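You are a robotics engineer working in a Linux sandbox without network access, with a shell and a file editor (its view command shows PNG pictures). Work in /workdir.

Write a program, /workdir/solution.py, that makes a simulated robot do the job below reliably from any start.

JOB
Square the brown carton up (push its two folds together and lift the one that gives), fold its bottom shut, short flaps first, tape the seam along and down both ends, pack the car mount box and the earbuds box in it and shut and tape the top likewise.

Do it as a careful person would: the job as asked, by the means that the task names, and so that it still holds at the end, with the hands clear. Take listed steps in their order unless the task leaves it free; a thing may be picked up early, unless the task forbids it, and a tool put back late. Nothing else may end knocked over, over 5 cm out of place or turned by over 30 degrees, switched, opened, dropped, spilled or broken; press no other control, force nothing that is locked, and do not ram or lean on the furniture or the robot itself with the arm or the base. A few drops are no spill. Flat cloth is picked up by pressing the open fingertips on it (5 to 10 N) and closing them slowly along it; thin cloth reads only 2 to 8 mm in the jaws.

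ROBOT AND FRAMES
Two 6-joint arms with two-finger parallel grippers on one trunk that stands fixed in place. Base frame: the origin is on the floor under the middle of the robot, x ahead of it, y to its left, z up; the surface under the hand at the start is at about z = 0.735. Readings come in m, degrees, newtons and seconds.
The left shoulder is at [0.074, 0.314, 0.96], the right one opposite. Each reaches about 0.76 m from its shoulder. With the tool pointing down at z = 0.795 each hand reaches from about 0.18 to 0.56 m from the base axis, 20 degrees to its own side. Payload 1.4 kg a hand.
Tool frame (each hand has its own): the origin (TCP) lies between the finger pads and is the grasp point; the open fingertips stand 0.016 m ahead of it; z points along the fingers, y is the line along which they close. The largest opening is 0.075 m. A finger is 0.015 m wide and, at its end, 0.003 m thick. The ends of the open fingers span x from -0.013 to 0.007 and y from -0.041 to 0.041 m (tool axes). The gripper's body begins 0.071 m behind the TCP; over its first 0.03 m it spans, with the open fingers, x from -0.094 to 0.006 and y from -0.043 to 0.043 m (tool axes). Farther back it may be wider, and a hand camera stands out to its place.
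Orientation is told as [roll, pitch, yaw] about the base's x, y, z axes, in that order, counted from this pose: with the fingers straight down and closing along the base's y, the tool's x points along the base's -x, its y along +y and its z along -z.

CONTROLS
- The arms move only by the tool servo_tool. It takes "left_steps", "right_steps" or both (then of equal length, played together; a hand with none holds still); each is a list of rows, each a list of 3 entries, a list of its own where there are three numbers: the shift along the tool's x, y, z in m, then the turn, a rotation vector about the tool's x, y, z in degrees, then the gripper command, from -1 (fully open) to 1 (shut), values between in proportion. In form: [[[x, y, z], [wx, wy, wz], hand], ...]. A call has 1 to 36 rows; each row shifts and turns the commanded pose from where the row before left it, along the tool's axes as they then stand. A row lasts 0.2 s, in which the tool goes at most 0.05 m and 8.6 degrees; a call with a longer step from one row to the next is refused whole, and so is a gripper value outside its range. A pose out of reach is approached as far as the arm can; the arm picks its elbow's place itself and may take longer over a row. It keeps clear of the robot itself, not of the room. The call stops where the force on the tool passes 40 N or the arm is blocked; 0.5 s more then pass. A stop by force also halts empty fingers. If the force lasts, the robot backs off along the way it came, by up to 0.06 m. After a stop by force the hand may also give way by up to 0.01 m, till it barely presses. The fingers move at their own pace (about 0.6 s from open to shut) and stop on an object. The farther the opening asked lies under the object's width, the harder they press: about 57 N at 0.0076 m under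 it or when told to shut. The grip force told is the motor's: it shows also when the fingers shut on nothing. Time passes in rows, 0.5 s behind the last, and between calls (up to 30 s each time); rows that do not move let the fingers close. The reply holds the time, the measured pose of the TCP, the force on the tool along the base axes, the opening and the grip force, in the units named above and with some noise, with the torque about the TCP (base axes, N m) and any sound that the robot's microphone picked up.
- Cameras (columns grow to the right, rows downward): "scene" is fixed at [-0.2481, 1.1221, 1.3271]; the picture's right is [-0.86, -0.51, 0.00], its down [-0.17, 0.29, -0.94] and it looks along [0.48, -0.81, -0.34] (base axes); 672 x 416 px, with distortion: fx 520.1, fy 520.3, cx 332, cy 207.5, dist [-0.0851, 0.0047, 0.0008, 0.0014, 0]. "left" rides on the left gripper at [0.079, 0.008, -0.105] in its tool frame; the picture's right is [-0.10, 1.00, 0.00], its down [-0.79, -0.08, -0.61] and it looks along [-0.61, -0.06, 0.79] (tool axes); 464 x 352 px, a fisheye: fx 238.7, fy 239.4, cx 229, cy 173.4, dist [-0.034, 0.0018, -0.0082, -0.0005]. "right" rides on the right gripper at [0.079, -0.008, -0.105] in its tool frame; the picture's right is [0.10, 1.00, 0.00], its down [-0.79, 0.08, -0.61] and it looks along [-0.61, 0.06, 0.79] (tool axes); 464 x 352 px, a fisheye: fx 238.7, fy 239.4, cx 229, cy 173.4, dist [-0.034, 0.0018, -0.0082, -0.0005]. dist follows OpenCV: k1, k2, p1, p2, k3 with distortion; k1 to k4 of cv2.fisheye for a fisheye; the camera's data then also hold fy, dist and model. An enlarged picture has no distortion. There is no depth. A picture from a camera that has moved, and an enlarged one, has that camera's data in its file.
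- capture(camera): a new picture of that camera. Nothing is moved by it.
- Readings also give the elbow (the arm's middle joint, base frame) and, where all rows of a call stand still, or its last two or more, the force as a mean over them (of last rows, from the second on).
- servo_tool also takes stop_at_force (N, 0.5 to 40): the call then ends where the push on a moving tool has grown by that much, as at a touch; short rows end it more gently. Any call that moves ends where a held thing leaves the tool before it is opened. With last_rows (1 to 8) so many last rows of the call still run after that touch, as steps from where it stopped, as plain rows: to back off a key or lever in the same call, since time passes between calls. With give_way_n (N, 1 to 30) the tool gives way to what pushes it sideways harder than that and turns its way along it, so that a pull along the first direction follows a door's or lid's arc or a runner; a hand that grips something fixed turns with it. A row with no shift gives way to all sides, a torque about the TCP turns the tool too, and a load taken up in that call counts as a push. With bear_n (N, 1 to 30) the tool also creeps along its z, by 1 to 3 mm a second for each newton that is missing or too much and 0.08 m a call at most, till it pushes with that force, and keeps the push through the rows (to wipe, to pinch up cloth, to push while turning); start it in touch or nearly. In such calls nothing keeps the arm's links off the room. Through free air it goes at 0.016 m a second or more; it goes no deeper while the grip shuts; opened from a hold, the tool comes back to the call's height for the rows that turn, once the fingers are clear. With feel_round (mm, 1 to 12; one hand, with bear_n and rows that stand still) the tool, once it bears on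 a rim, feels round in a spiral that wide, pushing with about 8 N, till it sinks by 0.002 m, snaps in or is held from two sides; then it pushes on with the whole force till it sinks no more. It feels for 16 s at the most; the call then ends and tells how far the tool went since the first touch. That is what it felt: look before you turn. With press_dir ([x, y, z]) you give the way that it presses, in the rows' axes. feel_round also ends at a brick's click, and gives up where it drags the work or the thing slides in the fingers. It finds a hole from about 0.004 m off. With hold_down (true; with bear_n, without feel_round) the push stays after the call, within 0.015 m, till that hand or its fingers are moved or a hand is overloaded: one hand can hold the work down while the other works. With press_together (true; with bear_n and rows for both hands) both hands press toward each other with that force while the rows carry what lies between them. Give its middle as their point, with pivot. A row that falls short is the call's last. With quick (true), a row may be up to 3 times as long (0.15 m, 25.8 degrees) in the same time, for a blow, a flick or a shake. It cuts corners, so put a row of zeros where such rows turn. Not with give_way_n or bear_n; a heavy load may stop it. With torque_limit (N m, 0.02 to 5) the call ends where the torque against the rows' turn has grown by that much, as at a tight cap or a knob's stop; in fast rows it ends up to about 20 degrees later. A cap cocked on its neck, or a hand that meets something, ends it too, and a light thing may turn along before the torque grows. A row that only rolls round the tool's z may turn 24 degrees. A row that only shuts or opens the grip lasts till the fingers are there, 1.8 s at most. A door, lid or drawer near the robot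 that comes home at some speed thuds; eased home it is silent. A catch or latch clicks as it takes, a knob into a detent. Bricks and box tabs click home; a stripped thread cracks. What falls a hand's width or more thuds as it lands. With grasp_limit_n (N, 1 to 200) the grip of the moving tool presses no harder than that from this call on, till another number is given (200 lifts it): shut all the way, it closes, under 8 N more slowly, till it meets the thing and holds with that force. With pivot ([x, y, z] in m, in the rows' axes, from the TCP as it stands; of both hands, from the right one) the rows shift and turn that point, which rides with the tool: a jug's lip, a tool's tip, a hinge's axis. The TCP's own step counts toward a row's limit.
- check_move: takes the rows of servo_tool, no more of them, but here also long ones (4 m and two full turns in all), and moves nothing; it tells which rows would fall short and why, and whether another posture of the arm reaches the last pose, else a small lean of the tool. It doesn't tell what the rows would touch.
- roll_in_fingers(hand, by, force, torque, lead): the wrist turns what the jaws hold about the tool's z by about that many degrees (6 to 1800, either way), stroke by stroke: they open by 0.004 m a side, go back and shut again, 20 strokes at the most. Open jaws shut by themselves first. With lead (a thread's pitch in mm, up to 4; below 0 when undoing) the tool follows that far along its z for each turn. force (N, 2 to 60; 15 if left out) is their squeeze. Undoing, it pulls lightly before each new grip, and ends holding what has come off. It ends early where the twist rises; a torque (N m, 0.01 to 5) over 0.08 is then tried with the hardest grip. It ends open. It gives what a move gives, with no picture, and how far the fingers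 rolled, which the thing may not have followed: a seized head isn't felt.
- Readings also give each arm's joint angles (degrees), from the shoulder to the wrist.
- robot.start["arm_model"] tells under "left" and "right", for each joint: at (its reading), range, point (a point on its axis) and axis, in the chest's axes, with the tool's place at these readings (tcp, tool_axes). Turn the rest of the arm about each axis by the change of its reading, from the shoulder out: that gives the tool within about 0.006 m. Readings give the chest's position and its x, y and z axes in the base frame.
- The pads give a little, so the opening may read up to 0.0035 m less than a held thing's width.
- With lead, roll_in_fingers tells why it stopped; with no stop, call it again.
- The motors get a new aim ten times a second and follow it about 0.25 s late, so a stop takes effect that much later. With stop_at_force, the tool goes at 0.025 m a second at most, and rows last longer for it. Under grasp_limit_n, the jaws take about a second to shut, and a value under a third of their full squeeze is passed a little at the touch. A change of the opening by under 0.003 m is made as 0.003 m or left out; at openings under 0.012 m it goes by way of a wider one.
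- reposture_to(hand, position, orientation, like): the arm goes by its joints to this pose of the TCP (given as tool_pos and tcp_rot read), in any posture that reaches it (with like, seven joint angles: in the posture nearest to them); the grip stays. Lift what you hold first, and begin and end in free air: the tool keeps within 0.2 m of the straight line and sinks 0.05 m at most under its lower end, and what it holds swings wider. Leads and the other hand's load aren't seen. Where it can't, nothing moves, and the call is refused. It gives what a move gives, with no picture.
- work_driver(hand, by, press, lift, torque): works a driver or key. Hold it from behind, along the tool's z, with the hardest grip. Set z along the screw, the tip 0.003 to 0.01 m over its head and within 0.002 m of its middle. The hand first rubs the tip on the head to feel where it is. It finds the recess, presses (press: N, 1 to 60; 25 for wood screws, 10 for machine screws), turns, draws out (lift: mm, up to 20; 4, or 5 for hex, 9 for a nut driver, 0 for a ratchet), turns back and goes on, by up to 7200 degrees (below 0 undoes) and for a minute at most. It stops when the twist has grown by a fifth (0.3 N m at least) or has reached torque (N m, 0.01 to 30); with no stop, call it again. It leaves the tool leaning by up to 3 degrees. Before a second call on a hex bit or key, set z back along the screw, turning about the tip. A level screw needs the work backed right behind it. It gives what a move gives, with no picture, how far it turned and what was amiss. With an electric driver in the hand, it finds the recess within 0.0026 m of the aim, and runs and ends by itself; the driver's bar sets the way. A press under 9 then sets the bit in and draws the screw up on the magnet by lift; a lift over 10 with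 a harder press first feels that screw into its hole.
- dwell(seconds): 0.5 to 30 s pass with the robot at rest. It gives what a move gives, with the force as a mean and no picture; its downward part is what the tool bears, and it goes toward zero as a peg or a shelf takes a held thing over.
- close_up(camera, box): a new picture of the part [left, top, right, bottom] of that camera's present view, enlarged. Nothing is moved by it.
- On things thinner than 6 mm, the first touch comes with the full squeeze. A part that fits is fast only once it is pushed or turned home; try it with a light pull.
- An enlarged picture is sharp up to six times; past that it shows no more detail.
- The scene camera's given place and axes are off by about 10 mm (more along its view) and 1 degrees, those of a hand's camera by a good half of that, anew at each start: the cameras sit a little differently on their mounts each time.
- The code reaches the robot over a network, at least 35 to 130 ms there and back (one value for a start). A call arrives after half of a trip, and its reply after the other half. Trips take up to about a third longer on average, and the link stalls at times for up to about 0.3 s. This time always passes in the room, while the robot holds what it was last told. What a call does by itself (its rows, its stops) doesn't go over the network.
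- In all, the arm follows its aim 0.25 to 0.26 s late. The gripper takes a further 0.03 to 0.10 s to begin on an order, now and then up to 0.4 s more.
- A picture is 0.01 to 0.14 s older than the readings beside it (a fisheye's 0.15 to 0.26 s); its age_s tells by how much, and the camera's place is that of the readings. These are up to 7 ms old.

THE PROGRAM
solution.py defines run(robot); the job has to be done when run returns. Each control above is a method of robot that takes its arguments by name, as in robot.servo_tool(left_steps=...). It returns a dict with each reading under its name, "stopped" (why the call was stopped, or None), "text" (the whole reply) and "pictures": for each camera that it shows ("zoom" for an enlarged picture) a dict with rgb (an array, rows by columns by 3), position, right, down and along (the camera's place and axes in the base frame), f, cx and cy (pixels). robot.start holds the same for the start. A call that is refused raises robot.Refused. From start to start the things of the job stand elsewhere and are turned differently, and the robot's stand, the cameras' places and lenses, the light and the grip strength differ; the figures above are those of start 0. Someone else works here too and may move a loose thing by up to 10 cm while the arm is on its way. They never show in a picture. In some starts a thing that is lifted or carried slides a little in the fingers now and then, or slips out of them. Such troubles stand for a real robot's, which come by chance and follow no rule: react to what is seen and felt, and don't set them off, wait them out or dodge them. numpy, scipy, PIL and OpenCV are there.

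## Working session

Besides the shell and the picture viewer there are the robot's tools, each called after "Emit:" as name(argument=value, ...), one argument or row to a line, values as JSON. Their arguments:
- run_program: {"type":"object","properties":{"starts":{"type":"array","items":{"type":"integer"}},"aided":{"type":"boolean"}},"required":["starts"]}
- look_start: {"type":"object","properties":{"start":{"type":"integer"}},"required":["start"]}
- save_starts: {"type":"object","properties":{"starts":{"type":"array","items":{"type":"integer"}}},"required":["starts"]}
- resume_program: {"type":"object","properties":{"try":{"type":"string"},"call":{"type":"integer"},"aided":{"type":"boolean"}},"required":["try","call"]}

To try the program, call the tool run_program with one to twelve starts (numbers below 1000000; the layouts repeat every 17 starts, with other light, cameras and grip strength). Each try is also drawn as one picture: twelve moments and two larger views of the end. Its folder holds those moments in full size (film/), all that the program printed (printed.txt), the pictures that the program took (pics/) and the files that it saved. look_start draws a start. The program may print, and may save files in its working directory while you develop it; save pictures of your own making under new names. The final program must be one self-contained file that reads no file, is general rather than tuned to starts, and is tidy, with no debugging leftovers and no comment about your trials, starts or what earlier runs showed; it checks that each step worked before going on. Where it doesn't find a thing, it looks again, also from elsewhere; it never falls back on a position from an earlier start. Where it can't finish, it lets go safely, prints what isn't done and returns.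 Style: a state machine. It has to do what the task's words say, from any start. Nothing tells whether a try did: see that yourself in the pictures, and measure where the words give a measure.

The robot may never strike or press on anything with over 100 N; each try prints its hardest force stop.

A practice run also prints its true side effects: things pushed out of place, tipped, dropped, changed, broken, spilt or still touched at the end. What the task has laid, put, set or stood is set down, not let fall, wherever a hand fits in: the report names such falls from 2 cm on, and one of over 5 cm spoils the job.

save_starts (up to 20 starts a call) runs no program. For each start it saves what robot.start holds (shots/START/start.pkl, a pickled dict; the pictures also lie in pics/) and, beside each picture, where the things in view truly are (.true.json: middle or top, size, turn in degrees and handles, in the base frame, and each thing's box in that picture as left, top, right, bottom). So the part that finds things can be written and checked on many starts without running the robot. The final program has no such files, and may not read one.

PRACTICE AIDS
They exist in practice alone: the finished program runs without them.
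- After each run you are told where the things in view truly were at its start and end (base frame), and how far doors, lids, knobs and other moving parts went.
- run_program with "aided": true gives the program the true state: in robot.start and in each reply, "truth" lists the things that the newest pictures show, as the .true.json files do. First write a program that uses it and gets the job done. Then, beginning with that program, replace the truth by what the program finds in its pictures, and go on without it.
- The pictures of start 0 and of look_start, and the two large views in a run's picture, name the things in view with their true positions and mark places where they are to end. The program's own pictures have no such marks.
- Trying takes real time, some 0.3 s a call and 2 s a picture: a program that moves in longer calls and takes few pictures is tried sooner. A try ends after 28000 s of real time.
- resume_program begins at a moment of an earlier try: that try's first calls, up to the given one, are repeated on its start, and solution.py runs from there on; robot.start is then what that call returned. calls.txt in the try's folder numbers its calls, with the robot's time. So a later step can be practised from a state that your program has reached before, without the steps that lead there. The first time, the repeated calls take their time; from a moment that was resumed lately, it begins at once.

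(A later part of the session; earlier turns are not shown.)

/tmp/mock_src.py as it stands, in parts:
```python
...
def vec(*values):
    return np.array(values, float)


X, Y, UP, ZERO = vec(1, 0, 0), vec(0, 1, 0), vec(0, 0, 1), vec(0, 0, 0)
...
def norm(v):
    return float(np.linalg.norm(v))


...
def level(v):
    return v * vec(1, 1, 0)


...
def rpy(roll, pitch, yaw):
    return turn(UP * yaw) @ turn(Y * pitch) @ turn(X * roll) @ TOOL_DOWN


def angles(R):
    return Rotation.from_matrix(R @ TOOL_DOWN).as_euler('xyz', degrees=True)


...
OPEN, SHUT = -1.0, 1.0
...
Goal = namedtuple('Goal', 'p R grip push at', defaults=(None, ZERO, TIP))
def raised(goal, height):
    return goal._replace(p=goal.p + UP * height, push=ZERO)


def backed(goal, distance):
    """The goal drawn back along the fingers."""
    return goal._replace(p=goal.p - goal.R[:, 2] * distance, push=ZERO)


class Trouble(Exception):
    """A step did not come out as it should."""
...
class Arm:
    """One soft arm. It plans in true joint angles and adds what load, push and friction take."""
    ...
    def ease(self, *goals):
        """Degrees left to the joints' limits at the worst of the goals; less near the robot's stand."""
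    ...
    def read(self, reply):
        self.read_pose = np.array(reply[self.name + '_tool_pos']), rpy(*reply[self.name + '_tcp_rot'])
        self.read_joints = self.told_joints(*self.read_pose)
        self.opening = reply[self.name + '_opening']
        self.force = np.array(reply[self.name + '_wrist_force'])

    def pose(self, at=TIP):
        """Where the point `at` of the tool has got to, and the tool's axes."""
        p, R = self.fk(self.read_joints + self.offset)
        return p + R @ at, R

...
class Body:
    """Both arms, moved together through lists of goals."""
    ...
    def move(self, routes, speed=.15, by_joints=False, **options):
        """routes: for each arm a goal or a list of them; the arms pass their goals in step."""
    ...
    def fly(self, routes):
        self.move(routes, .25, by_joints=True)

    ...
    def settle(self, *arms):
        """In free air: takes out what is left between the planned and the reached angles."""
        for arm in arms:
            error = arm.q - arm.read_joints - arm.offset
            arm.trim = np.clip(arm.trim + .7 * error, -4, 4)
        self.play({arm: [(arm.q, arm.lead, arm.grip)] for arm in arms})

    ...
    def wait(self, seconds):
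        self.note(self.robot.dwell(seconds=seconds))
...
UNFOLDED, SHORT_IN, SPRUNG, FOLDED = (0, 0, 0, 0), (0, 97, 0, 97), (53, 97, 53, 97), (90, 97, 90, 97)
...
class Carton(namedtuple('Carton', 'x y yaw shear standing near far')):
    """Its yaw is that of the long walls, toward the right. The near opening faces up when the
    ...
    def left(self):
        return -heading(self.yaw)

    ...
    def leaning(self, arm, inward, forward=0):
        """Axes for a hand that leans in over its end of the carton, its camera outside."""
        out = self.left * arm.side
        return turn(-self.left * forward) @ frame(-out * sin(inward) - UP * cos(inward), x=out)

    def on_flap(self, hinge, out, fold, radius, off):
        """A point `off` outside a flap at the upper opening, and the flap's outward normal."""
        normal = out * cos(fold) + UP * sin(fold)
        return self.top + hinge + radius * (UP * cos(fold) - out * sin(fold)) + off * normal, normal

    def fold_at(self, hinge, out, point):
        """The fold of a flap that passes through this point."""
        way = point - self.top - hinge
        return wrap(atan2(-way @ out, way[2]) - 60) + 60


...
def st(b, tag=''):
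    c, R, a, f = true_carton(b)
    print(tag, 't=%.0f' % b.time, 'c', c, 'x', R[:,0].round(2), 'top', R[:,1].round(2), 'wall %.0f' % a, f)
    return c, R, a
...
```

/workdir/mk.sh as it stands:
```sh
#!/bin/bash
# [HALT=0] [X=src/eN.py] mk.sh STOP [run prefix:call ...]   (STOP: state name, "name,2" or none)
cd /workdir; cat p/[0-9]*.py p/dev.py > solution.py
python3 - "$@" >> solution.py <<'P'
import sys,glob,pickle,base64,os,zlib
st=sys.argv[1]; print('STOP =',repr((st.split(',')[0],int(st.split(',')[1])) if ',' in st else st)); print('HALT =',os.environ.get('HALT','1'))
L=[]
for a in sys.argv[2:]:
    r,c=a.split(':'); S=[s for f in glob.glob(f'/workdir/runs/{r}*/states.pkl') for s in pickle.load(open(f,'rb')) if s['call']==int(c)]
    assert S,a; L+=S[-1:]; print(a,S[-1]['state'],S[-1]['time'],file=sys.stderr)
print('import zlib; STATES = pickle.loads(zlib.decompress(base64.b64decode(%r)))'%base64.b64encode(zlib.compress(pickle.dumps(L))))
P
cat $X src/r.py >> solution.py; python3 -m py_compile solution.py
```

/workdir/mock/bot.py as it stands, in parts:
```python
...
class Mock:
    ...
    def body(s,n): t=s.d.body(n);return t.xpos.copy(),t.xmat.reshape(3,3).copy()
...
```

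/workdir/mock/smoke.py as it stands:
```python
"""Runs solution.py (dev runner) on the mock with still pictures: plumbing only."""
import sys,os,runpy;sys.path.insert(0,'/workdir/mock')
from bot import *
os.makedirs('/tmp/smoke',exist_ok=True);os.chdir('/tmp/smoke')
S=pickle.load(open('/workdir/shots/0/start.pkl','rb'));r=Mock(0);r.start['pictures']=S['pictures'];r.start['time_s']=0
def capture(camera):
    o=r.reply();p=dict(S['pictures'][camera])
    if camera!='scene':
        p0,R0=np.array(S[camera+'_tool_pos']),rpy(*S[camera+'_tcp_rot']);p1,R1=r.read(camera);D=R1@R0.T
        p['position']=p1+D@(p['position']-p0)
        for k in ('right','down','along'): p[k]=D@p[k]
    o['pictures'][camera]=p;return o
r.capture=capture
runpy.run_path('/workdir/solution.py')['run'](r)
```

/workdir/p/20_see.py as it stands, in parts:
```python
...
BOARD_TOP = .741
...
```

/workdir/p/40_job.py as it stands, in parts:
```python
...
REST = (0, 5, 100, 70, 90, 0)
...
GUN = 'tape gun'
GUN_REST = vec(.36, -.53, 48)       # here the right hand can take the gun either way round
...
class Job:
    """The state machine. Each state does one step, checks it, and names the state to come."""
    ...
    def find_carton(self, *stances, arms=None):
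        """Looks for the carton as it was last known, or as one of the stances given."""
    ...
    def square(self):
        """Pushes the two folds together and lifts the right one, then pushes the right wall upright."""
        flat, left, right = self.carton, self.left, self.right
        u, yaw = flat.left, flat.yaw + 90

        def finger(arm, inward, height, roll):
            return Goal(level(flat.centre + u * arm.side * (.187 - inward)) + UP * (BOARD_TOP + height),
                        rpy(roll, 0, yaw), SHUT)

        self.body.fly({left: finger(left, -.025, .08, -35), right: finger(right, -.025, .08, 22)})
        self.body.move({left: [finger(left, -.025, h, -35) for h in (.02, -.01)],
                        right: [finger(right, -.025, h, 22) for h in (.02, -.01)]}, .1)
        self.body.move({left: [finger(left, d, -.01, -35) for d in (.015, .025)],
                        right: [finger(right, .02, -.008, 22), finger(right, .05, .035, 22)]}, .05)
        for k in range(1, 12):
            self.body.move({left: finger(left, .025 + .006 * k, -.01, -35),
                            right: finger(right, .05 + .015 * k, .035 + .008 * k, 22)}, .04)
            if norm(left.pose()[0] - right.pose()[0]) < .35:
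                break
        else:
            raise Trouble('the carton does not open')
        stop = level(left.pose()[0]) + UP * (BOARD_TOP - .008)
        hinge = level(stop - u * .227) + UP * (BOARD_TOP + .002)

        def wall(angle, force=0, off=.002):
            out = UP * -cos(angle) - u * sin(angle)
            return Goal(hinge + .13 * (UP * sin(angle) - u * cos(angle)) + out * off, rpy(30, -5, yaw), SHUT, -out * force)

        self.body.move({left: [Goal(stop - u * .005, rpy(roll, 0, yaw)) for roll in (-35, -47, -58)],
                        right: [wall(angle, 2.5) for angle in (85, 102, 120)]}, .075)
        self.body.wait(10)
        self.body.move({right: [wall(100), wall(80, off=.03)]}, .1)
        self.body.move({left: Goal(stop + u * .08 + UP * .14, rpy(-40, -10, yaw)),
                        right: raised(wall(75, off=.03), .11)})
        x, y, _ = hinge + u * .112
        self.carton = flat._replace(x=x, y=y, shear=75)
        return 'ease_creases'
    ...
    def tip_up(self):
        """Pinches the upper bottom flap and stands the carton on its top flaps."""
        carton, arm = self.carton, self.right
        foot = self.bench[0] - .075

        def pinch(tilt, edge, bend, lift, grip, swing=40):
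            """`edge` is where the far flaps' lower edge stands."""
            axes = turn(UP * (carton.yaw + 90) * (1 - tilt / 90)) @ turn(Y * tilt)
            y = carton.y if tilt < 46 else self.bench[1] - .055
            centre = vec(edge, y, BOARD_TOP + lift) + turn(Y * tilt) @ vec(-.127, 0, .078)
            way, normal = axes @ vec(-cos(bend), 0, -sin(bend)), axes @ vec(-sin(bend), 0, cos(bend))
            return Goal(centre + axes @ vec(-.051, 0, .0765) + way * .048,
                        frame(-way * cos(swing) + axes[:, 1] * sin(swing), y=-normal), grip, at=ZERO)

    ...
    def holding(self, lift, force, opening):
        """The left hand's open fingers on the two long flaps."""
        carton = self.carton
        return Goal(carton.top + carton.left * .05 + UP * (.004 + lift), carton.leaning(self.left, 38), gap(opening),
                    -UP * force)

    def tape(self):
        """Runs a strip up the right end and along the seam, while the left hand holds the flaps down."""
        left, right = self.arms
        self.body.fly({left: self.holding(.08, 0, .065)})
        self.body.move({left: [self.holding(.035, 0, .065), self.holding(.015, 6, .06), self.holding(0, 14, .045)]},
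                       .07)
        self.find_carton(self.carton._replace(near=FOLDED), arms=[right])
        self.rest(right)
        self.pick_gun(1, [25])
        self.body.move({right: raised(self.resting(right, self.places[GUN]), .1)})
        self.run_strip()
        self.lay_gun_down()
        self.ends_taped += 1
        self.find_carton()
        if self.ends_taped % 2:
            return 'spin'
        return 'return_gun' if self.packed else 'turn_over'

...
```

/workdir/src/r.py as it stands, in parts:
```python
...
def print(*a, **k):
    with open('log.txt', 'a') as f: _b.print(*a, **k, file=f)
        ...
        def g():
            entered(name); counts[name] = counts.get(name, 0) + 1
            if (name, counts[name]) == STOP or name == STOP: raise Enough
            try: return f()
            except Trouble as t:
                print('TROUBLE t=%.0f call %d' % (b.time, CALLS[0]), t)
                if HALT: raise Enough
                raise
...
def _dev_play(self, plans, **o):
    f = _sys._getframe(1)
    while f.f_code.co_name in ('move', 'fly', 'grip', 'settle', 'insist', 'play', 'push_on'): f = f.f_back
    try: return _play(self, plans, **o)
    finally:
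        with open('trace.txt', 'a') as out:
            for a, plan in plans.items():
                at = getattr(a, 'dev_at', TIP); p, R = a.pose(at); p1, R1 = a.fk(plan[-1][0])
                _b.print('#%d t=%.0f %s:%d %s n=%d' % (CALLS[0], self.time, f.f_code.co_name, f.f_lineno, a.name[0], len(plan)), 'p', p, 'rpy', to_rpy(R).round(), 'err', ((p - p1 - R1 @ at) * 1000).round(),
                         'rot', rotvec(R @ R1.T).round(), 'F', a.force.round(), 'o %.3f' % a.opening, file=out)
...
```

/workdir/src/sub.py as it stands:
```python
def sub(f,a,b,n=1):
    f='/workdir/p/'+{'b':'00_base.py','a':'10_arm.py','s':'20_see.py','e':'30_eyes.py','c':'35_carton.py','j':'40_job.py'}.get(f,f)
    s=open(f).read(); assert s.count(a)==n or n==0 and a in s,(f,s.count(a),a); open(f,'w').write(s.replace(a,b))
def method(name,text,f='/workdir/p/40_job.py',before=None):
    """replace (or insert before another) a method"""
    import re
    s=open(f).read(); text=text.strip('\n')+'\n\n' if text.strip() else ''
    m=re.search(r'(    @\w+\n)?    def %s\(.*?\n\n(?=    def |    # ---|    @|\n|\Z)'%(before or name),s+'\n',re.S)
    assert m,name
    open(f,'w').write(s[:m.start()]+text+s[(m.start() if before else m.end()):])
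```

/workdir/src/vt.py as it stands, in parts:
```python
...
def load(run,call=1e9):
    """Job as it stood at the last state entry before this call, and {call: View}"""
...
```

```bash
cd /workdir && cat > src/dry.py <<'E'
"""kinematic dry run: margins of every planned point"""
import glob,pickle,types,sys,os
for f in sorted(glob.glob('/workdir/p/[0-9]*.py')): exec(open(f).read())
np.set_printoptions(precision=3,suppress=True,linewidth=220)
ST=pickle.load(open('/workdir/shots/0/start.pkl','rb'))
LOG=[]
_j=Arm.joints
def where():
    f=sys._getframe(2)
    while f and (f.f_code.co_name in('move','fly','leg','duration','<listcomp>','<genexpr>','<dictcomp>','joints','play','insist','settle','grip','max') ): f=f.f_back
    return '%s:%d'%(f.f_code.co_name,f.f_lineno)
def joints(s,g):
    LOG.append((s.ease(g),s.name[0],where(),g.p.round(3),angles(g.R).round(),_j(s,g).round()));return _j(s,g)
Arm.joints=joints
def play(s,plans,**o):
    for a,pl in plans.items():
        a.q,a.lead,a.grip=pl[-1];a.read_joints=a.q.copy();a.opening=(1-a.grip)/2*.075
        if o.get('grasp_limit_n') and a.grip==SHUT: a.opening=s.width
    s.time+=len(pl)*.2+.7;s.sounds+='rip'
Body.play=play;Body.wait=lambda s,t:setattr(s,'time',s.time+t)
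def make(carton,board=(.45,-.2,0)):
    job=Job(types.SimpleNamespace(start=ST));job.board=vec(*board);job.bench=vec(.435,-.01,0);job.carton=carton
    job.eyes.take=lambda a:None
    job.match=lambda st:(1,st[0])
    def spot(name,v,g,s): job.body.width=.023 if name==GUN else .054;return np.array(g)
    job.spot=spot;job.places={GUN:GUN_REST.copy(),'car mount box':vec(.4,.3,10),'earbuds box':vec(.3,.42,30)};job.gun_home=vec(.36,-.55,10)
    for a in job.arms: a.q=vec(*REST);a.read_joints=a.q.copy()
    return job
def worst(job,state):
    del LOG[:]
    try: getattr(job,state)()
    except Trouble as t: print('T',t,end=' ')
    return min(LOG,key=lambda l:l[0])
def table(state,near,far=UNFOLDED,standing=True,xs=(.39,.41,.435,.46,.48),ys=(-.08,-.05,-.02,.01,.04,.07),yaw=-90):
    print(state,'ys',ys)
    for x in xs:
        W=[worst(make(Carton(x,y,yaw,90,standing,near,far)),state) for y in ys]
        print(' x %.3f'%x,' '.join('%4.0f %s %-22s'%w[:3] for w in W))
E
python3 - <<'E'
exec(open('/workdir/src/sub.py').read())
method('fold_long_flaps','''
    def fold_long_flaps(self):
        """The left hand takes the nearer flap and the right one the other, so that the pushes cancel."""
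        carton = self.carton

        def hinge(arm):
            return -carton.away * arm.side * .0765, -carton.away * arm.side

        def finger(arm, fold, press=0, off=.005):
            p, normal = carton.on_flap(*hinge(arm), fold, .06, off)
            forward = np.interp(fold, (0, 90), (22, 8) if arm is self.right else (2, 0))
            return Goal(p + carton.left * arm.side * .032, carton.leaning(arm, 45, forward), SHUT,
                        -normal * press * np.interp(fold, (0, 35, 90), (1.5, 5, 9.5)))

        self.body.fly({arm: raised(finger(arm, 0, off=.035), .04) for arm in self.arms})
        self.body.move({arm: finger(arm, 0, off=.025) for arm in self.arms})
        self.body.settle(*self.arms)
        self.body.move({arm: [finger(arm, 0)] + [finger(arm, fold, 1) for fold in range(0, 91, 15)]
                        for arm in self.arms}, .05)
        for press in (1.2, 1.4, None):
            folds = [carton.fold_at(*hinge(arm), arm.pose()[0]) + 5 for arm in self.arms]
            if min(folds) > 82 or not press:
                break
            self.body.move({arm: finger(arm, min(np.mean(folds) + 20, 90), press) for arm in self.arms}, .05)
        self.body.wait(8)
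        self.body.move({arm: [finger(arm, fold * .8, off=.01), raised(finger(arm, fold * .6, off=.04), .05)]
                        for arm, fold in zip(self.arms, folds)}, .1)
        folds = itertools.product((53, 15), (97,), (53, 15), (97,))
        if self.find_carton(*[carton._replace(near=near) for near in folds]).near != SPRUNG:
            raise Trouble('the long flaps do not go down')
        return 'tape' if self.gun_home is not None else 'turn_gun'
''')
E
python3 - <<'E'
exec(open('/workdir/src/dry.py').read())
table('fold_short_flaps',UNFOLDED);table('fold_long_flaps',SHORT_IN);table('tape',SPRUNG)
E
```

```text
fold_short_flaps ys (-0.08, -0.05, -0.02, 0.01, 0.04, 0.07)
 x 0.390   11 r find_carton:53           13 r find_carton:53           14 r find_carton:53           14 l find_carton:53           13 l find_carton:53           12 l find_carton:53        
 x 0.410   11 r find_carton:53           12 r find_carton:53           13 l find_carton:53           13 r find_carton:53           12 r find_carton:53           11 l find_carton:53        
 x 0.435   10 r find_carton:53           10 r find_carton:53           10 l find_carton:53           10 r find_carton:53            9 r find_carton:53           10 l find_carton:53        
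 x 0.460   10 r find_carton:53            8 r find_carton:53            8 r find_carton:53            8 l find_carton:53            8 l find_carton:53           11 l find_carton:53        
 x 0.480    9 r find_carton:53           12 r find_carton:53           14 r find_carton:53           14 l find_carton:53           12 l find_carton:53           10 l find_carton:53        
fold_long_flaps ys (-0.08, -0.05, -0.02, 0.01, 0.04, 0.07)
 x 0.390   11 r find_carton:53           13 r find_carton:53           14 r find_carton:53           14 l find_carton:53           13 l find_carton:53           12 l find_carton:53        
 x 0.410   11 r find_carton:53           12 r find_carton:53           13 l find_carton:53           13 r find_carton:53           12 r find_carton:53           11 l find_carton:53        
 x 0.435   10 r find_carton:53           10 r find_carton:53           10 l find_carton:53           10 r find_carton:53            9 r find_carton:53           10 l find_carton:53        
 x 0.460   10 r find_carton:53            8 r find_carton:53            8 r find_carton:53            8 l find_carton:53            8 l find_carton:53           -4 r fold_long_flaps:422   
 x 0.480    9 r find_carton:53           12 r find_carton:53            9 r fold_long_flaps:421      -1 r fold_long_flaps:421     -16 r fold_long_flaps:421     -24 r fold_long_flaps:421   
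tape ys (-0.08, -0.05, -0.02, 0.01, 0.04, 0.07)
 x 0.390   11 r find_carton:53           13 r find_carton:53           14 r find_carton:53           14 l find_carton:53           13 l find_carton:53           12 l find_carton:53        
 x 0.410   11 r find_carton:53           12 r find_carton:53           13 l find_carton:53           13 r find_carton:53           12 r find_carton:53           11 l find_carton:53        
 x 0.435   10 r find_carton:53           10 r find_carton:53           10 l find_carton:53           10 r find_carton:53            9 r find_carton:53           10 l find_carton:53        
 x 0.460    7 l tape:457                  8 r find_carton:53            8 r find_carton:53            8 l find_carton:53            8 l find_carton:53           10 l tape:457              
 x 0.480  -18 l tape:457                 -2 l tape:458                  8 l tape:457                  8 l tape:457                  7 l tape:457                  5 l tape:457              
```

```bash
cd /workdir && python3 - <<'E'
exec(open('/workdir/src/sub.py').read())
sub('j','''        self.body.fly({left: self.holding(.08, 0, .065)})
        self.body.move({left: [self.holding(.035, 0, .065), self.holding(.015, 6, .06), self.holding(0, 14, .045)]},
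                       .07)
''','''        self.body.fly({left: backed(self.holding(.06, 0, .07), .04)})
        self.body.move({left: [self.holding(.05, 0, .07), self.holding(.03, 0, .07), self.holding(.015, 6, .06),
                               self.holding(0, 15, .045)]}, .07)
''')
sub('../src/dry.py',"    return min(LOG,key=lambda l:l[0])","    return min([l for l in LOG if 'find_c' not in l[2]],key=lambda l:l[0])")
sub('../src/dry.py',"xs=(.39,.41,.435,.46,.48),ys=(-.08,-.05,-.02,.01,.04,.07)","xs=(.37,.40,.43,.46),ys=(-.08,-.04,0,.04,.08)")
E
python3 - <<'E'
exec(open('/workdir/src/dry.py').read())
table('fold_short_flaps',UNFOLDED);table('fold_long_flaps',SHORT_IN);table('tape',SPRUNG);table('tape',SPRUNG,FOLDED);table('spin',FOLDED);table('spin',FOLDED,FOLDED);table('turn_over',FOLDED);table('turn_over',UNFOLDED,FOLDED,False);table('pack',UNFOLDED,FOLDED)
E
```

```text
fold_short_flaps ys (-0.08, -0.04, 0, 0.04, 0.08)
 x 0.370   17 r fold_short_flaps:392     23 r fold_short_flaps:392     28 l fold_short_flaps:392     23 l fold_short_flaps:392     17 l fold_short_flaps:392  
 x 0.400   17 r fold_short_flaps:393     22 r fold_short_flaps:392     27 l fold_short_flaps:392     22 l fold_short_flaps:392     17 l fold_short_flaps:393  
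 x 0.430   16 r fold_short_flaps:393     21 r fold_short_flaps:392     26 l fold_short_flaps:392     21 l fold_short_flaps:392     16 l fold_short_flaps:392  
 x 0.460   15 r fold_short_flaps:392     20 r fold_short_flaps:392     23 r fold_short_flaps:392     20 l fold_short_flaps:392     15 l fold_short_flaps:392  
fold_long_flaps ys (-0.08, -0.04, 0, 0.04, 0.08)
 x 0.370   31 r fold_long_flaps:432      35 r fold_long_flaps:432      33 l fold_long_flaps:432      28 l fold_long_flaps:432      21 l fold_long_flaps:432   
 x 0.400   28 r fold_long_flaps:432      33 r fold_long_flaps:432      31 l fold_long_flaps:432      26 l fold_long_flaps:432      20 l fold_long_flaps:432   
 x 0.430   25 r fold_long_flaps:432      29 r fold_long_flaps:432      27 l fold_long_flaps:432      23 l fold_long_flaps:432      17 l fold_long_flaps:432   
 x 0.460   20 r fold_long_flaps:432      24 r fold_long_flaps:432      21 r fold_long_flaps:421      12 r fold_long_flaps:421     -14 r fold_long_flaps:421   
tape ys (-0.08, -0.04, 0, 0.04, 0.08)
 x 0.370   18 r rest:190                 18 r rest:190                 18 r rest:190                 18 r rest:190                 13 l tape:457              
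 x 0.400   18 r rest:190                 18 r rest:190                 18 r rest:190                 15 l tape:457                 11 l tape:457              
 x 0.430   17 l tape:457                 17 l tape:457                 15 l tape:457                 12 l tape:457                  8 l tape:458              
 x 0.460    9 l tape:457                 10 l tape:457                  9 l tape:457                  7 l tape:458                  3 l tape:457              
tape ys (-0.08, -0.04, 0, 0.04, 0.08)
 x 0.370   17 r roll:491                 12 r roll:491                  8 r roll:491                  6 r roll:491                  6 r roll:491              
 x 0.400   18 r rest:190                 17 r roll:491                 13 r roll:491                 12 r roll:491                 12 r roll:491              
 x 0.430   18 r rest:190                 18 r rest:190                 18 r rest:190                 18 r roll:491                 18 r roll:491              
 x 0.460   18 r rest:190                 18 r rest:190                 18 r rest:190                 18 r rest:190                 18 r rest:190              
spin ys (-0.08, -0.04, 0, 0.04, 0.08)
 x 0.370   21 r spin:542                 21 l spin:545                 21 l spin:545                 21 r spin:542                 21 r spin:542              
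 x 0.400   22 r spin:543                 21 r spin:542                 21 r spin:542                 21 r spin:542                 21 l spin:545              
 x 0.430   22 r spin:543                 21 r spin:542                 20 r spin:542                 21 r spin:542                 21 l spin:545              
 x 0.460   21 r spin:542                 21 r spin:542                 21 r spin:542                 21 r spin:542                 21 l spin:545              
spin ys (-0.08, -0.04, 0, 0.04, 0.08)
 x 0.370   19 r spin:543                 19 r spin:543                 19 r spin:544                 20 r spin:543                 17 r spin:543              
 x 0.400   20 r spin:543                 22 r spin:543                 24 r spin:543                 25 r spin:543                 22 r spin:544              
 x 0.430   25 r spin:543                 27 r spin:543                 27 r spin:543                 28 r spin:543                 26 r spin:544              
 x 0.460   25 r spin:543                 27 r spin:543                 27 r spin:543                 28 r spin:543                 26 r spin:544              
turn_over ys (-0.08, -0.04, 0, 0.04, 0.08)
 x 0.370    3 r turn_over:572             3 r turn_over:572             3 l turn_over:570             3 l turn_over:572             3 l turn_over:572         
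 x 0.400   10 r turn_over:572             9 r turn_over:572            10 l turn_over:570             9 l turn_over:572            10 l turn_over:572         
 x 0.430   13 l turn_over:577            13 l turn_over:577            13 l turn_over:577            12 l turn_over:577             9 l turn_over:577         
 x 0.460   13 l turn_over:577            13 l turn_over:577            13 l turn_over:577            11 l turn_over:577             9 l turn_over:577         
turn_over ys (-0.08, -0.04, 0, 0.04, 0.08)
 x 0.370    1 l turn_over:570            -1 l turn_over:572            -1 r turn_over:572            -1 r turn_over:572             1 r turn_over:570         
 x 0.400    8 l turn_over:570             7 l turn_over:570             7 l turn_over:572             7 r turn_over:570             8 r turn_over:570         
 x 0.430   10 l turn_over:577            10 l turn_over:577            10 l turn_over:577            10 l turn_over:577             9 l turn_over:577         
 x 0.460   10 l turn_over:577            10 l turn_over:577            10 l turn_over:577            10 l turn_over:577             8 l turn_over:577         
pack ys (-0.08, -0.04, 0, 0.04, 0.08)
 x 0.370   -5 l pack:601                  7 l pack:601                 12 l pack:601                 16 l pack:603                 18 l rest:190              
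 x 0.400  -19 l pack:601                  3 l pack:601                 10 l pack:601                 15 l pack:601                 18 l pack:601              
 x 0.430  -32 l pack:601                 -7 l pack:601                  6 l pack:601                 12 l pack:601                 16 l pack:601              
 x 0.460  -49 l let_go:155              -29 l let_go:155               -1 l let_go:155                8 l pack:601                 13 l pack:601              
```

```bash
cd /workdir && python3 - <<'E'
exec(open('/workdir/src/sub.py').read())
sub('j','''        def finger(arm, inward, height, roll):
            return Goal(level(flat.centre + u * arm.side * (.187 - inward)) + UP * (BOARD_TOP + height),
                        rpy(roll, 0, yaw), SHUT)

        self.body.fly({left: finger(left, -.025, .08, -35), right: finger(right, -.025, .08, 22)})
        self.body.move({left: [finger(left, -.025, h, -35) for h in (.02, -.01)],
                        right: [finger(right, -.025, h, 22) for h in (.02, -.01)]}, .1)
        self.body.move({left: [finger(left, d, -.01, -35) for d in (.015, .025)],
                        right: [finger(right, .02, -.008, 22), finger(right, .05, .035, 22)]}, .05)
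        for k in range(1, 12):
            self.body.move({left: finger(left, .025 + .006 * k, -.01, -35),
                            right: finger(right, .05 + .015 * k, .035 + .008 * k, 22)}, .04)
            if norm(left.pose()[0] - right.pose()[0]) < .35:
                break
        else:
            raise Trouble('the carton does not open')
        stop = level(left.pose()[0]) + UP * (BOARD_TOP - .008)
''','''        floor = {arm: BOARD_TOP for arm in self.arms}

        def finger(arm, inward, height, force=0):
            return Goal(level(flat.centre + u * arm.side * (.187 - inward)) + UP * (floor[arm] + height),
                        rpy(-35 if arm is left else 22, 0, yaw), SHUT, -UP * force)

        self.body.fly({arm: finger(arm, -.025, .08) for arm in self.arms})
        self.body.move({arm: finger(arm, -.025, .02) for arm in self.arms})
        self.body.move({arm: finger(arm, -.025, -.002, 3) for arm in self.arms}, .03)
        floor = {arm: arm.pose()[0][2] for arm in self.arms}
        self.body.move({left: [finger(left, inward, -.002, 3) for inward in (.015, .025)],
                        right: [finger(right, .02, -.001, 3), finger(right, .05, .035)]}, .05)
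        for k in range(1, 12):
            self.body.move({left: finger(left, .025 + .006 * k, .001 * k - .002, 3),
                            right: finger(right, .05 + .015 * k, .035 + .008 * k)}, .04)
            if norm(left.pose()[0] - right.pose()[0]) < .35:
                break
        else:
            raise Trouble('the carton does not open')
        stop = level(left.pose()[0]) + UP * floor[left]
''')
sub('j',"left: [Goal(stop - u * .005, rpy(roll, 0, yaw)) for roll","left: [Goal(stop - u * .005, rpy(roll, 0, yaw), push=-UP * 3) for roll")
sub('j',"foot = self.bench[0] - .075","foot = self.bench[0] - .09")
sub('j',"self.bench[1] - .055","self.bench[1] - .035")
sub('j',"        u, yaw = flat.left, flat.yaw + 90\n\n","        u, yaw = flat.left, flat.yaw + 90\n")
sub('../src/r.py',"'play', 'push_on')","'play', '_dev_move')")
E
./mk.sh spin; python3 mock/smoke.py 2>&1 | tail -3
```

```text
(no output)
```

Emit:
run_program(
  starts=[0,5,7,12],
  aided=true,
)

```text
start 0: the program ran to its end; ended at 197 s after 93 calls; force stops 0; side effects: none; picture: runs/055_start0/film.png
truly, at the start (base frame, m): brown carton middle [0.435, -0.01, 0.743], turned -90.0 degrees; car mount box middle [0.335, 0.272, 0.765], turned -138.0 degrees; brown carton inside top [0.39, -0.01, 0.819], turned -90.0 degrees; earbuds box middle [0.555, 0.281, 0.757], turned 176.0 degrees; red tape gun middle [0.479, -0.436, 0.77], turned 10.0 degrees; brown carton right bottom flap middle [0.35, -0.196, 0.745], turned to -0.0 degrees (shut 90.0, open 0.0); brown carton back bottom flap middle [0.346, -0.16, 0.752], turned to 0.0 degrees (shut 90.0, open 0.0); short pink lead middle [0.519, 0.688, 0.737]; brown carton back wall middle [0.435, -0.16, 0.752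], turned to 178.0 degrees (shut 90.0, open 0.0); short blue lead middle [0.519, 0.773, 0.737]; narrow pink plug middle [0.602, 0.669, 0.739], turned -90.0 degrees; brown carton back top flap middle [0.524, -0.16, 0.752], turned to 0.0 degrees (shut 90.0, open 0.0); wide pink plug middle [0.601, 0.709, 0.739], turned -90.0 degrees; short white lead middle [0.519, 0.858, 0.737]; narrow blue plug middle [0.602, 0.754, 0.739], turned -90.0 degrees; wide blue plug middle [0.601, 0.794, 0.739], turned -90.0 degrees
truly, at the end (base frame, m): brown carton middle [0.391, 0.022, 0.867], turned -103.0 degrees; car mount box middle [0.331, 0.276, 0.765], turned -90.0 degrees; brown carton inside top [0.466, 0.006, 0.912], turned -103.0 degrees; earbuds box middle [0.555, 0.281, 0.757], turned 176.0 degrees; brown carton front bottom flap middle [0.397, 0.021, 0.956], turned to 9.2 degrees (shut 90.0, open 0.0); brown carton right bottom flap middle [0.45, -0.064, 0.914], turned to 90.3 degrees (shut 90.0, open 0.0); brown carton left bottom flap middle [0.484, 0.08, 0.915], turned to 88.4 degrees (shut 90.0, open 0.0); brown carton back bottom flap middle [0.513, 0.0, 0.941], turned to 52.8 degrees (shut 90.0, open 0.0); brown carton right wall middle [0.443, -0.101, 0.867], turned to 91.6 degrees (shut 90.0, open 0.0); brown carton left wall middle [0.491, 0.117, 0.867], turned to 91.6 degrees (shut 90.0, open 0.0); brown carton back wall middle [0.542, -0.007, 0.867], turned to 88.4 degrees (shut 90.0, open 0.0); brown carton right top flap middle [0.442, -0.101, 0.782], turned to -0.0 degrees (shut 90.0, open 0.0); brown carton front top flap middle [0.391, 0.023, 0.779], turned to -0.7 degrees (shut 90.0, open 0.0); brown carton left top flap middle [0.491, 0.117, 0.782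], turned to 0.1 degrees (shut 90.0, open 0.0); brown carton back top flap middle [0.538, -0.006, 0.779], turned to 6.2 degrees (shut 90.0, open 0.0); packing board middle [0.485, -0.085, 0.738], turned -90.0 degrees
truly, parts that move: brown carton right bottom flap turns from 90 (shut) to 0 (open) degrees: -0 at the start, -0 to 149.7 on the way, 90.3 at the end; brown carton back bottom flap turns from 90 (shut) to 0 (open) degrees: 0 at the start, -14.8 to 90.3 on the way, 52.8 at the end; brown carton back wall turns from 90 (shut) to 0 (open) degrees: 178 at the start, 45 to 178 on the way, 88.4 at the end; brown carton back top flap turns from 90 (shut) to 0 (open) degrees: 0 at the start, 0 to 16.3 on the way, 6.2 at the end; brown carton front top flap turns from 90 (shut) to 0 (open) degrees: 0 at the start, -7.5 to 10.3 on the way, -0.7 at the end; brown carton left top flap turns from 90 (shut) to 0 (open) degrees: 0 at the start, 0 to 0.1 on the way, 0.1 at the end; brown carton left wall turns from 90 (shut) to 0 (open) degrees: 2 at the start, 2 to 135 on the way, 91.6 at the end; brown carton front bottom flap turns from 90 (shut) to 0 (open) degrees: 0 at the start, -3.8 to 21.6 on the way, 9.2 at the end

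start 5: the program ran to its end; ended at 100 s after 67 calls; force stops 1, the hardest at 40 N; side effects: carton right is still touched; picture: runs/055_start5/film.png
truly, at the start (base frame, m): brown carton middle [0.491, -0.187, 0.743], turned -61.0 degrees; car mount box middle [0.366, 0.139, 0.765], turned -159.0 degrees; brown carton inside top [0.453, -0.209, 0.819], turned -61.0 degrees; earbuds box middle [0.404, 0.02, 0.757], turned 107.0 degrees; brown carton left bottom flap middle [0.4, -0.198, 0.749], turned to 0.0 degrees (shut 90.0, open 0.0); brown carton front bottom flap middle [0.414, -0.231, 0.743], turned to 0.0 degrees (shut 90.0, open 0.0); brown carton back bottom flap middle [0.488, -0.361, 0.752], turned to 0.0 degrees (shut 90.0, open 0.0); brown carton left wall middle [0.474, -0.156, 0.749], turned to 2.0 degrees (shut 90.0, open 0.0); brown carton right bottom flap middle [0.508, -0.39, 0.745], turned to -0.0 degrees (shut 90.0, open 0.0); packing board middle [0.536, -0.216, 0.738], turned -91.0 degrees; brown carton back wall middle [0.565, -0.317, 0.752], turned to 178.0 degrees (shut 90.0, open 0.0); brown carton left top flap middle [0.548, -0.115, 0.749], turned to 0.0 degrees (shut 90.0, open 0.0); brown carton front top flap middle [0.569, -0.143, 0.743], turned to 0.0 degrees (shut 90.0, open 0.0); short pink lead middle [0.569, 0.588, 0.737]; brown carton back top flap middle [0.642, -0.274, 0.752], turned to 0.0 degrees (shut 90.0, open 0.0); red tape gun middle [0.525, -0.566, 0.77], turned 9.0 degrees
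truly, at the end (base frame, m): brown carton middle [0.453, -0.071, 0.743], turned -88.0 degrees; car mount box middle [0.395, 0.219, 0.765], turned -90.0 degrees; brown carton inside top [0.409, -0.073, 0.819], turned -88.0 degrees; earbuds box middle [0.469, 0.318, 0.751], turned 90.0 degrees; brown carton right wall middle [0.461, -0.256, 0.745], turned to 2.0 degrees (shut 90.0, open 0.0); brown carton left wall middle [0.452, -0.036, 0.749], turned to 2.0 degrees (shut 90.0, open 0.0); brown carton right bottom flap middle [0.376, -0.259, 0.745], turned to 0.0 degrees (shut 90.0, open 0.0); brown carton back wall middle [0.459, -0.221, 0.752], turned to 178.0 degrees (shut 90.0, open 0.0); brown carton left top flap middle [0.537, -0.032, 0.749], turned to 0.0 degrees (shut 90.0, open 0.0); brown carton left bottom flap middle [0.367, -0.039, 0.749], turned to 0.0 degrees (shut 90.0, open 0.0); brown carton back bottom flap middle [0.371, -0.224, 0.752], turned to 0.4 degrees (shut 90.0, open 0.0); packing board middle [0.536, -0.216, 0.738], turned -91.0 degrees; brown carton back top flap middle [0.548, -0.217, 0.752], turned to 0.0 degrees (shut 90.0, open 0.0); brown carton front top flap middle [0.542, -0.067, 0.743], turned to 0.1 degrees (shut 90.0, open 0.0); brown carton front bottom flap middle [0.364, -0.074, 0.743], turned to 0.1 degrees (shut 90.0, open 0.0); red tape gun middle [0.525, -0.566, 0.77], turned 9.0 degrees
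truly, parts that move: brown carton left bottom flap turns from 90 (shut) to 0 (open) degrees: 0 at the start, 0 to 0 on the way, 0 at the end; brown carton front bottom flap turns from 90 (shut) to 0 (open) degrees: 0 at the start, 0 to 0.1 on the way, 0.1 at the end; brown carton back bottom flap turns from 90 (shut) to 0 (open) degrees: 0 at the start, 0 to 0.4 on the way, 0.4 at the end; brown carton left wall turns from 90 (shut) to 0 (open) degrees: 2 at the start, 2 to 2 on the way, 2 at the end; brown carton right bottom flap turns from 90 (shut) to 0 (open) degrees: -0 at the start, -0 to -0 on the way, 0 at the end; brown carton back wall turns from 90 (shut) to 0 (open) degrees: 178 at the start, 178 to 178 on the way, 178 at the end; brown carton left top flap turns from 90 (shut) to 0 (open) degrees: 0 at the start, 0 to 0 on the way, 0 at the end; brown carton front top flap turns from 90 (shut) to 0 (open) degrees: 0 at the start, 0 to 0.1 on the way, 0.1 at the end

start 7: the program ran to its end; ended at 262 s after 131 calls; force stops 0; side effects: carton back bottom is still touched; carton front bottom is still touched; picture: runs/055_start7/film.png
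truly, at the start (base frame, m): brown carton middle [0.486, -0.017, 0.743], turned -90.0 degrees; car mount box middle [0.583, 0.193, 0.765], turned 132.0 degrees; brown carton inside top [0.441, -0.017, 0.819], turned -90.0 degrees; earbuds box middle [0.436, 0.303, 0.757], turned 115.0 degrees; red tape gun middle [0.533, -0.442, 0.77], turned 10.0 degrees; brown carton back bottom flap middle [0.398, -0.167, 0.752], turned to 0.0 degrees (shut 90.0, open 0.0); brown carton back wall middle [0.487, -0.167, 0.752], turned to 178.0 degrees (shut 90.0, open 0.0)
truly, at the end (base frame, m): brown carton middle [0.375, -0.004, 0.867], turned -96.0 degrees; car mount box middle [0.449, 0.437, 0.759], turned 90.0 degrees; brown carton inside top [0.451, -0.013, 0.912], turned -96.0 degrees; earbuds box middle [0.436, 0.303, 0.757], turned 115.0 degrees; brown carton left bottom flap middle [0.461, 0.064, 0.915], turned to 89.5 degrees (shut 90.0, open 0.0); brown carton back bottom flap middle [0.49, -0.01, 0.923], turned to 83.1 degrees (shut 90.0, open 0.0); brown carton front bottom flap middle [0.412, -0.008, 0.922], turned to 83.7 degrees (shut 90.0, open 0.0); brown carton left wall middle [0.463, 0.102, 0.867], turned to 92.4 degrees (shut 90.0, open 0.0); brown carton back wall middle [0.528, -0.015, 0.867], turned to 87.6 degrees (shut 90.0, open 0.0); brown carton right bottom flap middle [0.442, -0.083, 0.915], turned to 89.5 degrees (shut 90.0, open 0.0); red tape gun middle [0.412, -0.454, 0.77], turned 47.0 degrees; brown carton left top flap middle [0.463, 0.101, 0.783], turned to 1.2 degrees (shut 90.0, open 0.0); brown carton right wall middle [0.439, -0.121, 0.867], turned to 92.4 degrees (shut 90.0, open 0.0); brown carton front top flap middle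 [0.375, -0.004, 0.779], turned to 0.2 degrees (shut 90.0, open 0.0); brown carton right top flap middle [0.439, -0.121, 0.783], turned to -0.0 degrees (shut 90.0, open 0.0); packing board middle [0.537, -0.091, 0.738], turned -90.0 degrees
truly, parts that move: brown carton back bottom flap turns from 90 (shut) to 0 (open) degrees: 0 at the start, -14.5 to 90.3 on the way, 83.1 at the end; brown carton back wall turns from 90 (shut) to 0 (open) degrees: 178 at the start, 45 to 178 on the way, 87.6 at the end; brown carton back top flap turns from 90 (shut) to 0 (open) degrees: 0 at the start, 0 to 5.1 on the way, 2 at the end; brown carton front top flap turns from 90 (shut) to 0 (open) degrees: 0 at the start, -2.9 to 9.9 on the way, 0.2 at the end; brown carton front bottom flap turns from 90 (shut) to 0 (open) degrees: 0 at the start, -5.7 to 90.3 on the way, 83.7 at the end; brown carton left wall turns from 90 (shut) to 0 (open) degrees: 2 at the start, 2 to 135 on the way, 92.4 at the end; brown carton left top flap turns from 90 (shut) to 0 (open) degrees: 0 at the start, 0 to 1.4 on the way, 1.2 at the end; brown carton left bottom flap turns from 90 (shut) to 0 (open) degrees: 0 at the start, 0 to 145.5 on the way, 89.5 at the end

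start 12: the program ran to its end; ended at 146 s after 97 calls; force stops 0; side effects: none; picture: runs/055_start12/film.png
truly, at the start (base frame, m): brown carton middle [0.327, -0.257, 0.743], turned -14.0 degrees; car mount box middle [0.261, 0.039, 0.765], turned 18.0 degrees; brown carton inside top [0.316, -0.3, 0.819], turned -14.0 degrees; earbuds box middle [0.416, -0.012, 0.757], turned -47.0 degrees; brown carton left bottom flap middle [0.272, -0.331, 0.749], turned to 0.0 degrees (shut 90.0, open 0.0); brown carton front bottom flap middle [0.305, -0.343, 0.743], turned to 0.0 degrees (shut 90.0, open 0.0); brown carton left wall middle [0.293, -0.249, 0.749], turned to 2.0 degrees (shut 90.0, open 0.0); packing board middle [0.387, -0.32, 0.738], turned -89.0 degrees; brown carton left top flap middle [0.313, -0.166, 0.749], turned to 0.0 degrees (shut 90.0, open 0.0); brown carton front top flap middle [0.348, -0.171, 0.743], turned to 0.0 degrees (shut 90.0, open 0.0); short pink lead middle [0.418, 0.488, 0.737]; brown carton back bottom flap middle [0.451, -0.38, 0.752], turned to 0.0 degrees (shut 90.0, open 0.0); brown carton back wall middle [0.472, -0.293, 0.752], turned to 178.0 degrees (shut 90.0, open 0.0); narrow pink plug middle [0.502, 0.469, 0.739], turned -90.0 degrees; brown carton back top flap middle [0.494, -0.207, 0.752], turned to 0.0 degrees (shut 90.0, open 0.0); wide pink plug middle [0.501, 0.509, 0.739], turned -90.0 degrees
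truly, at the end (base frame, m): brown carton middle [0.459, -0.057, 0.743], turned -84.0 degrees; car mount box middle [0.306, 0.217, 0.759], turned 88.0 degrees; brown carton inside top [0.415, -0.061, 0.82], turned -84.0 degrees; earbuds box middle [0.446, 0.217, 0.751], turned 90.0 degrees; brown carton left wall middle [0.456, -0.022, 0.749], turned to 2.0 degrees (shut 90.0, open 0.0); brown carton left bottom flap middle [0.371, -0.03, 0.749], turned to 0.1 degrees (shut 90.0, open 0.0); brown carton left top flap middle [0.54, -0.014, 0.749], turned to 0.1 degrees (shut 90.0, open 0.0); brown carton front bottom flap middle [0.371, -0.066, 0.743], turned to -0.0 degrees (shut 90.0, open 0.0); brown carton front top flap middle [0.547, -0.048, 0.743], turned to 0.0 degrees (shut 90.0, open 0.0); brown carton back wall middle [0.474, -0.206, 0.752], turned to 178.0 degrees (shut 90.0, open 0.0); brown carton right bottom flap middle [0.393, -0.25, 0.745], turned to -0.1 degrees (shut 90.0, open 0.0); packing board middle [0.387, -0.32, 0.738], turned -89.0 degrees; brown carton back top flap middle [0.562, -0.197, 0.752], turned to 0.4 degrees (shut 90.0, open 0.0); brown carton back bottom flap middle [0.386, -0.215, 0.752], turned to 0.6 degrees (shut 90.0, open 0.0); carton leaflet middle [0.81, -0.261, 0.868], turned -79.0 degrees; red tape gun middle [0.386, -0.671, 0.77], turned 11.0 degrees
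truly, parts that move: brown carton left bottom flap turns from 90 (shut) to 0 (open) degrees: 0 at the start, 0 to 0.1 on the way, 0.1 at the end; brown carton front bottom flap turns from 90 (shut) to 0 (open) degrees: 0 at the start, 0 to 0.1 on the way, -0 at the end; brown carton left wall turns from 90 (shut) to 0 (open) degrees: 2 at the start, 2 to 2.1 on the way, 2 at the end; brown carton left top flap turns from 90 (shut) to 0 (open) degrees: 0 at the start, 0 to 0.4 on the way, 0.1 at the end; brown carton front top flap turns from 90 (shut) to 0 (open) degrees: 0 at the start, 0 to 0.2 on the way, 0 at the end; brown carton back bottom flap turns from 90 (shut) to 0 (open) degrees: 0 at the start, 0 to 0.6 on the way, 0.6 at the end; brown carton back wall turns from 90 (shut) to 0 (open) degrees: 178 at the start, 177.9 to 178 on the way, 178 at the end; brown carton back top flap turns from 90 (shut) to 0 (open) degrees: 0 at the start, 0 to 0.4 on the way, 0.4 at the end
```

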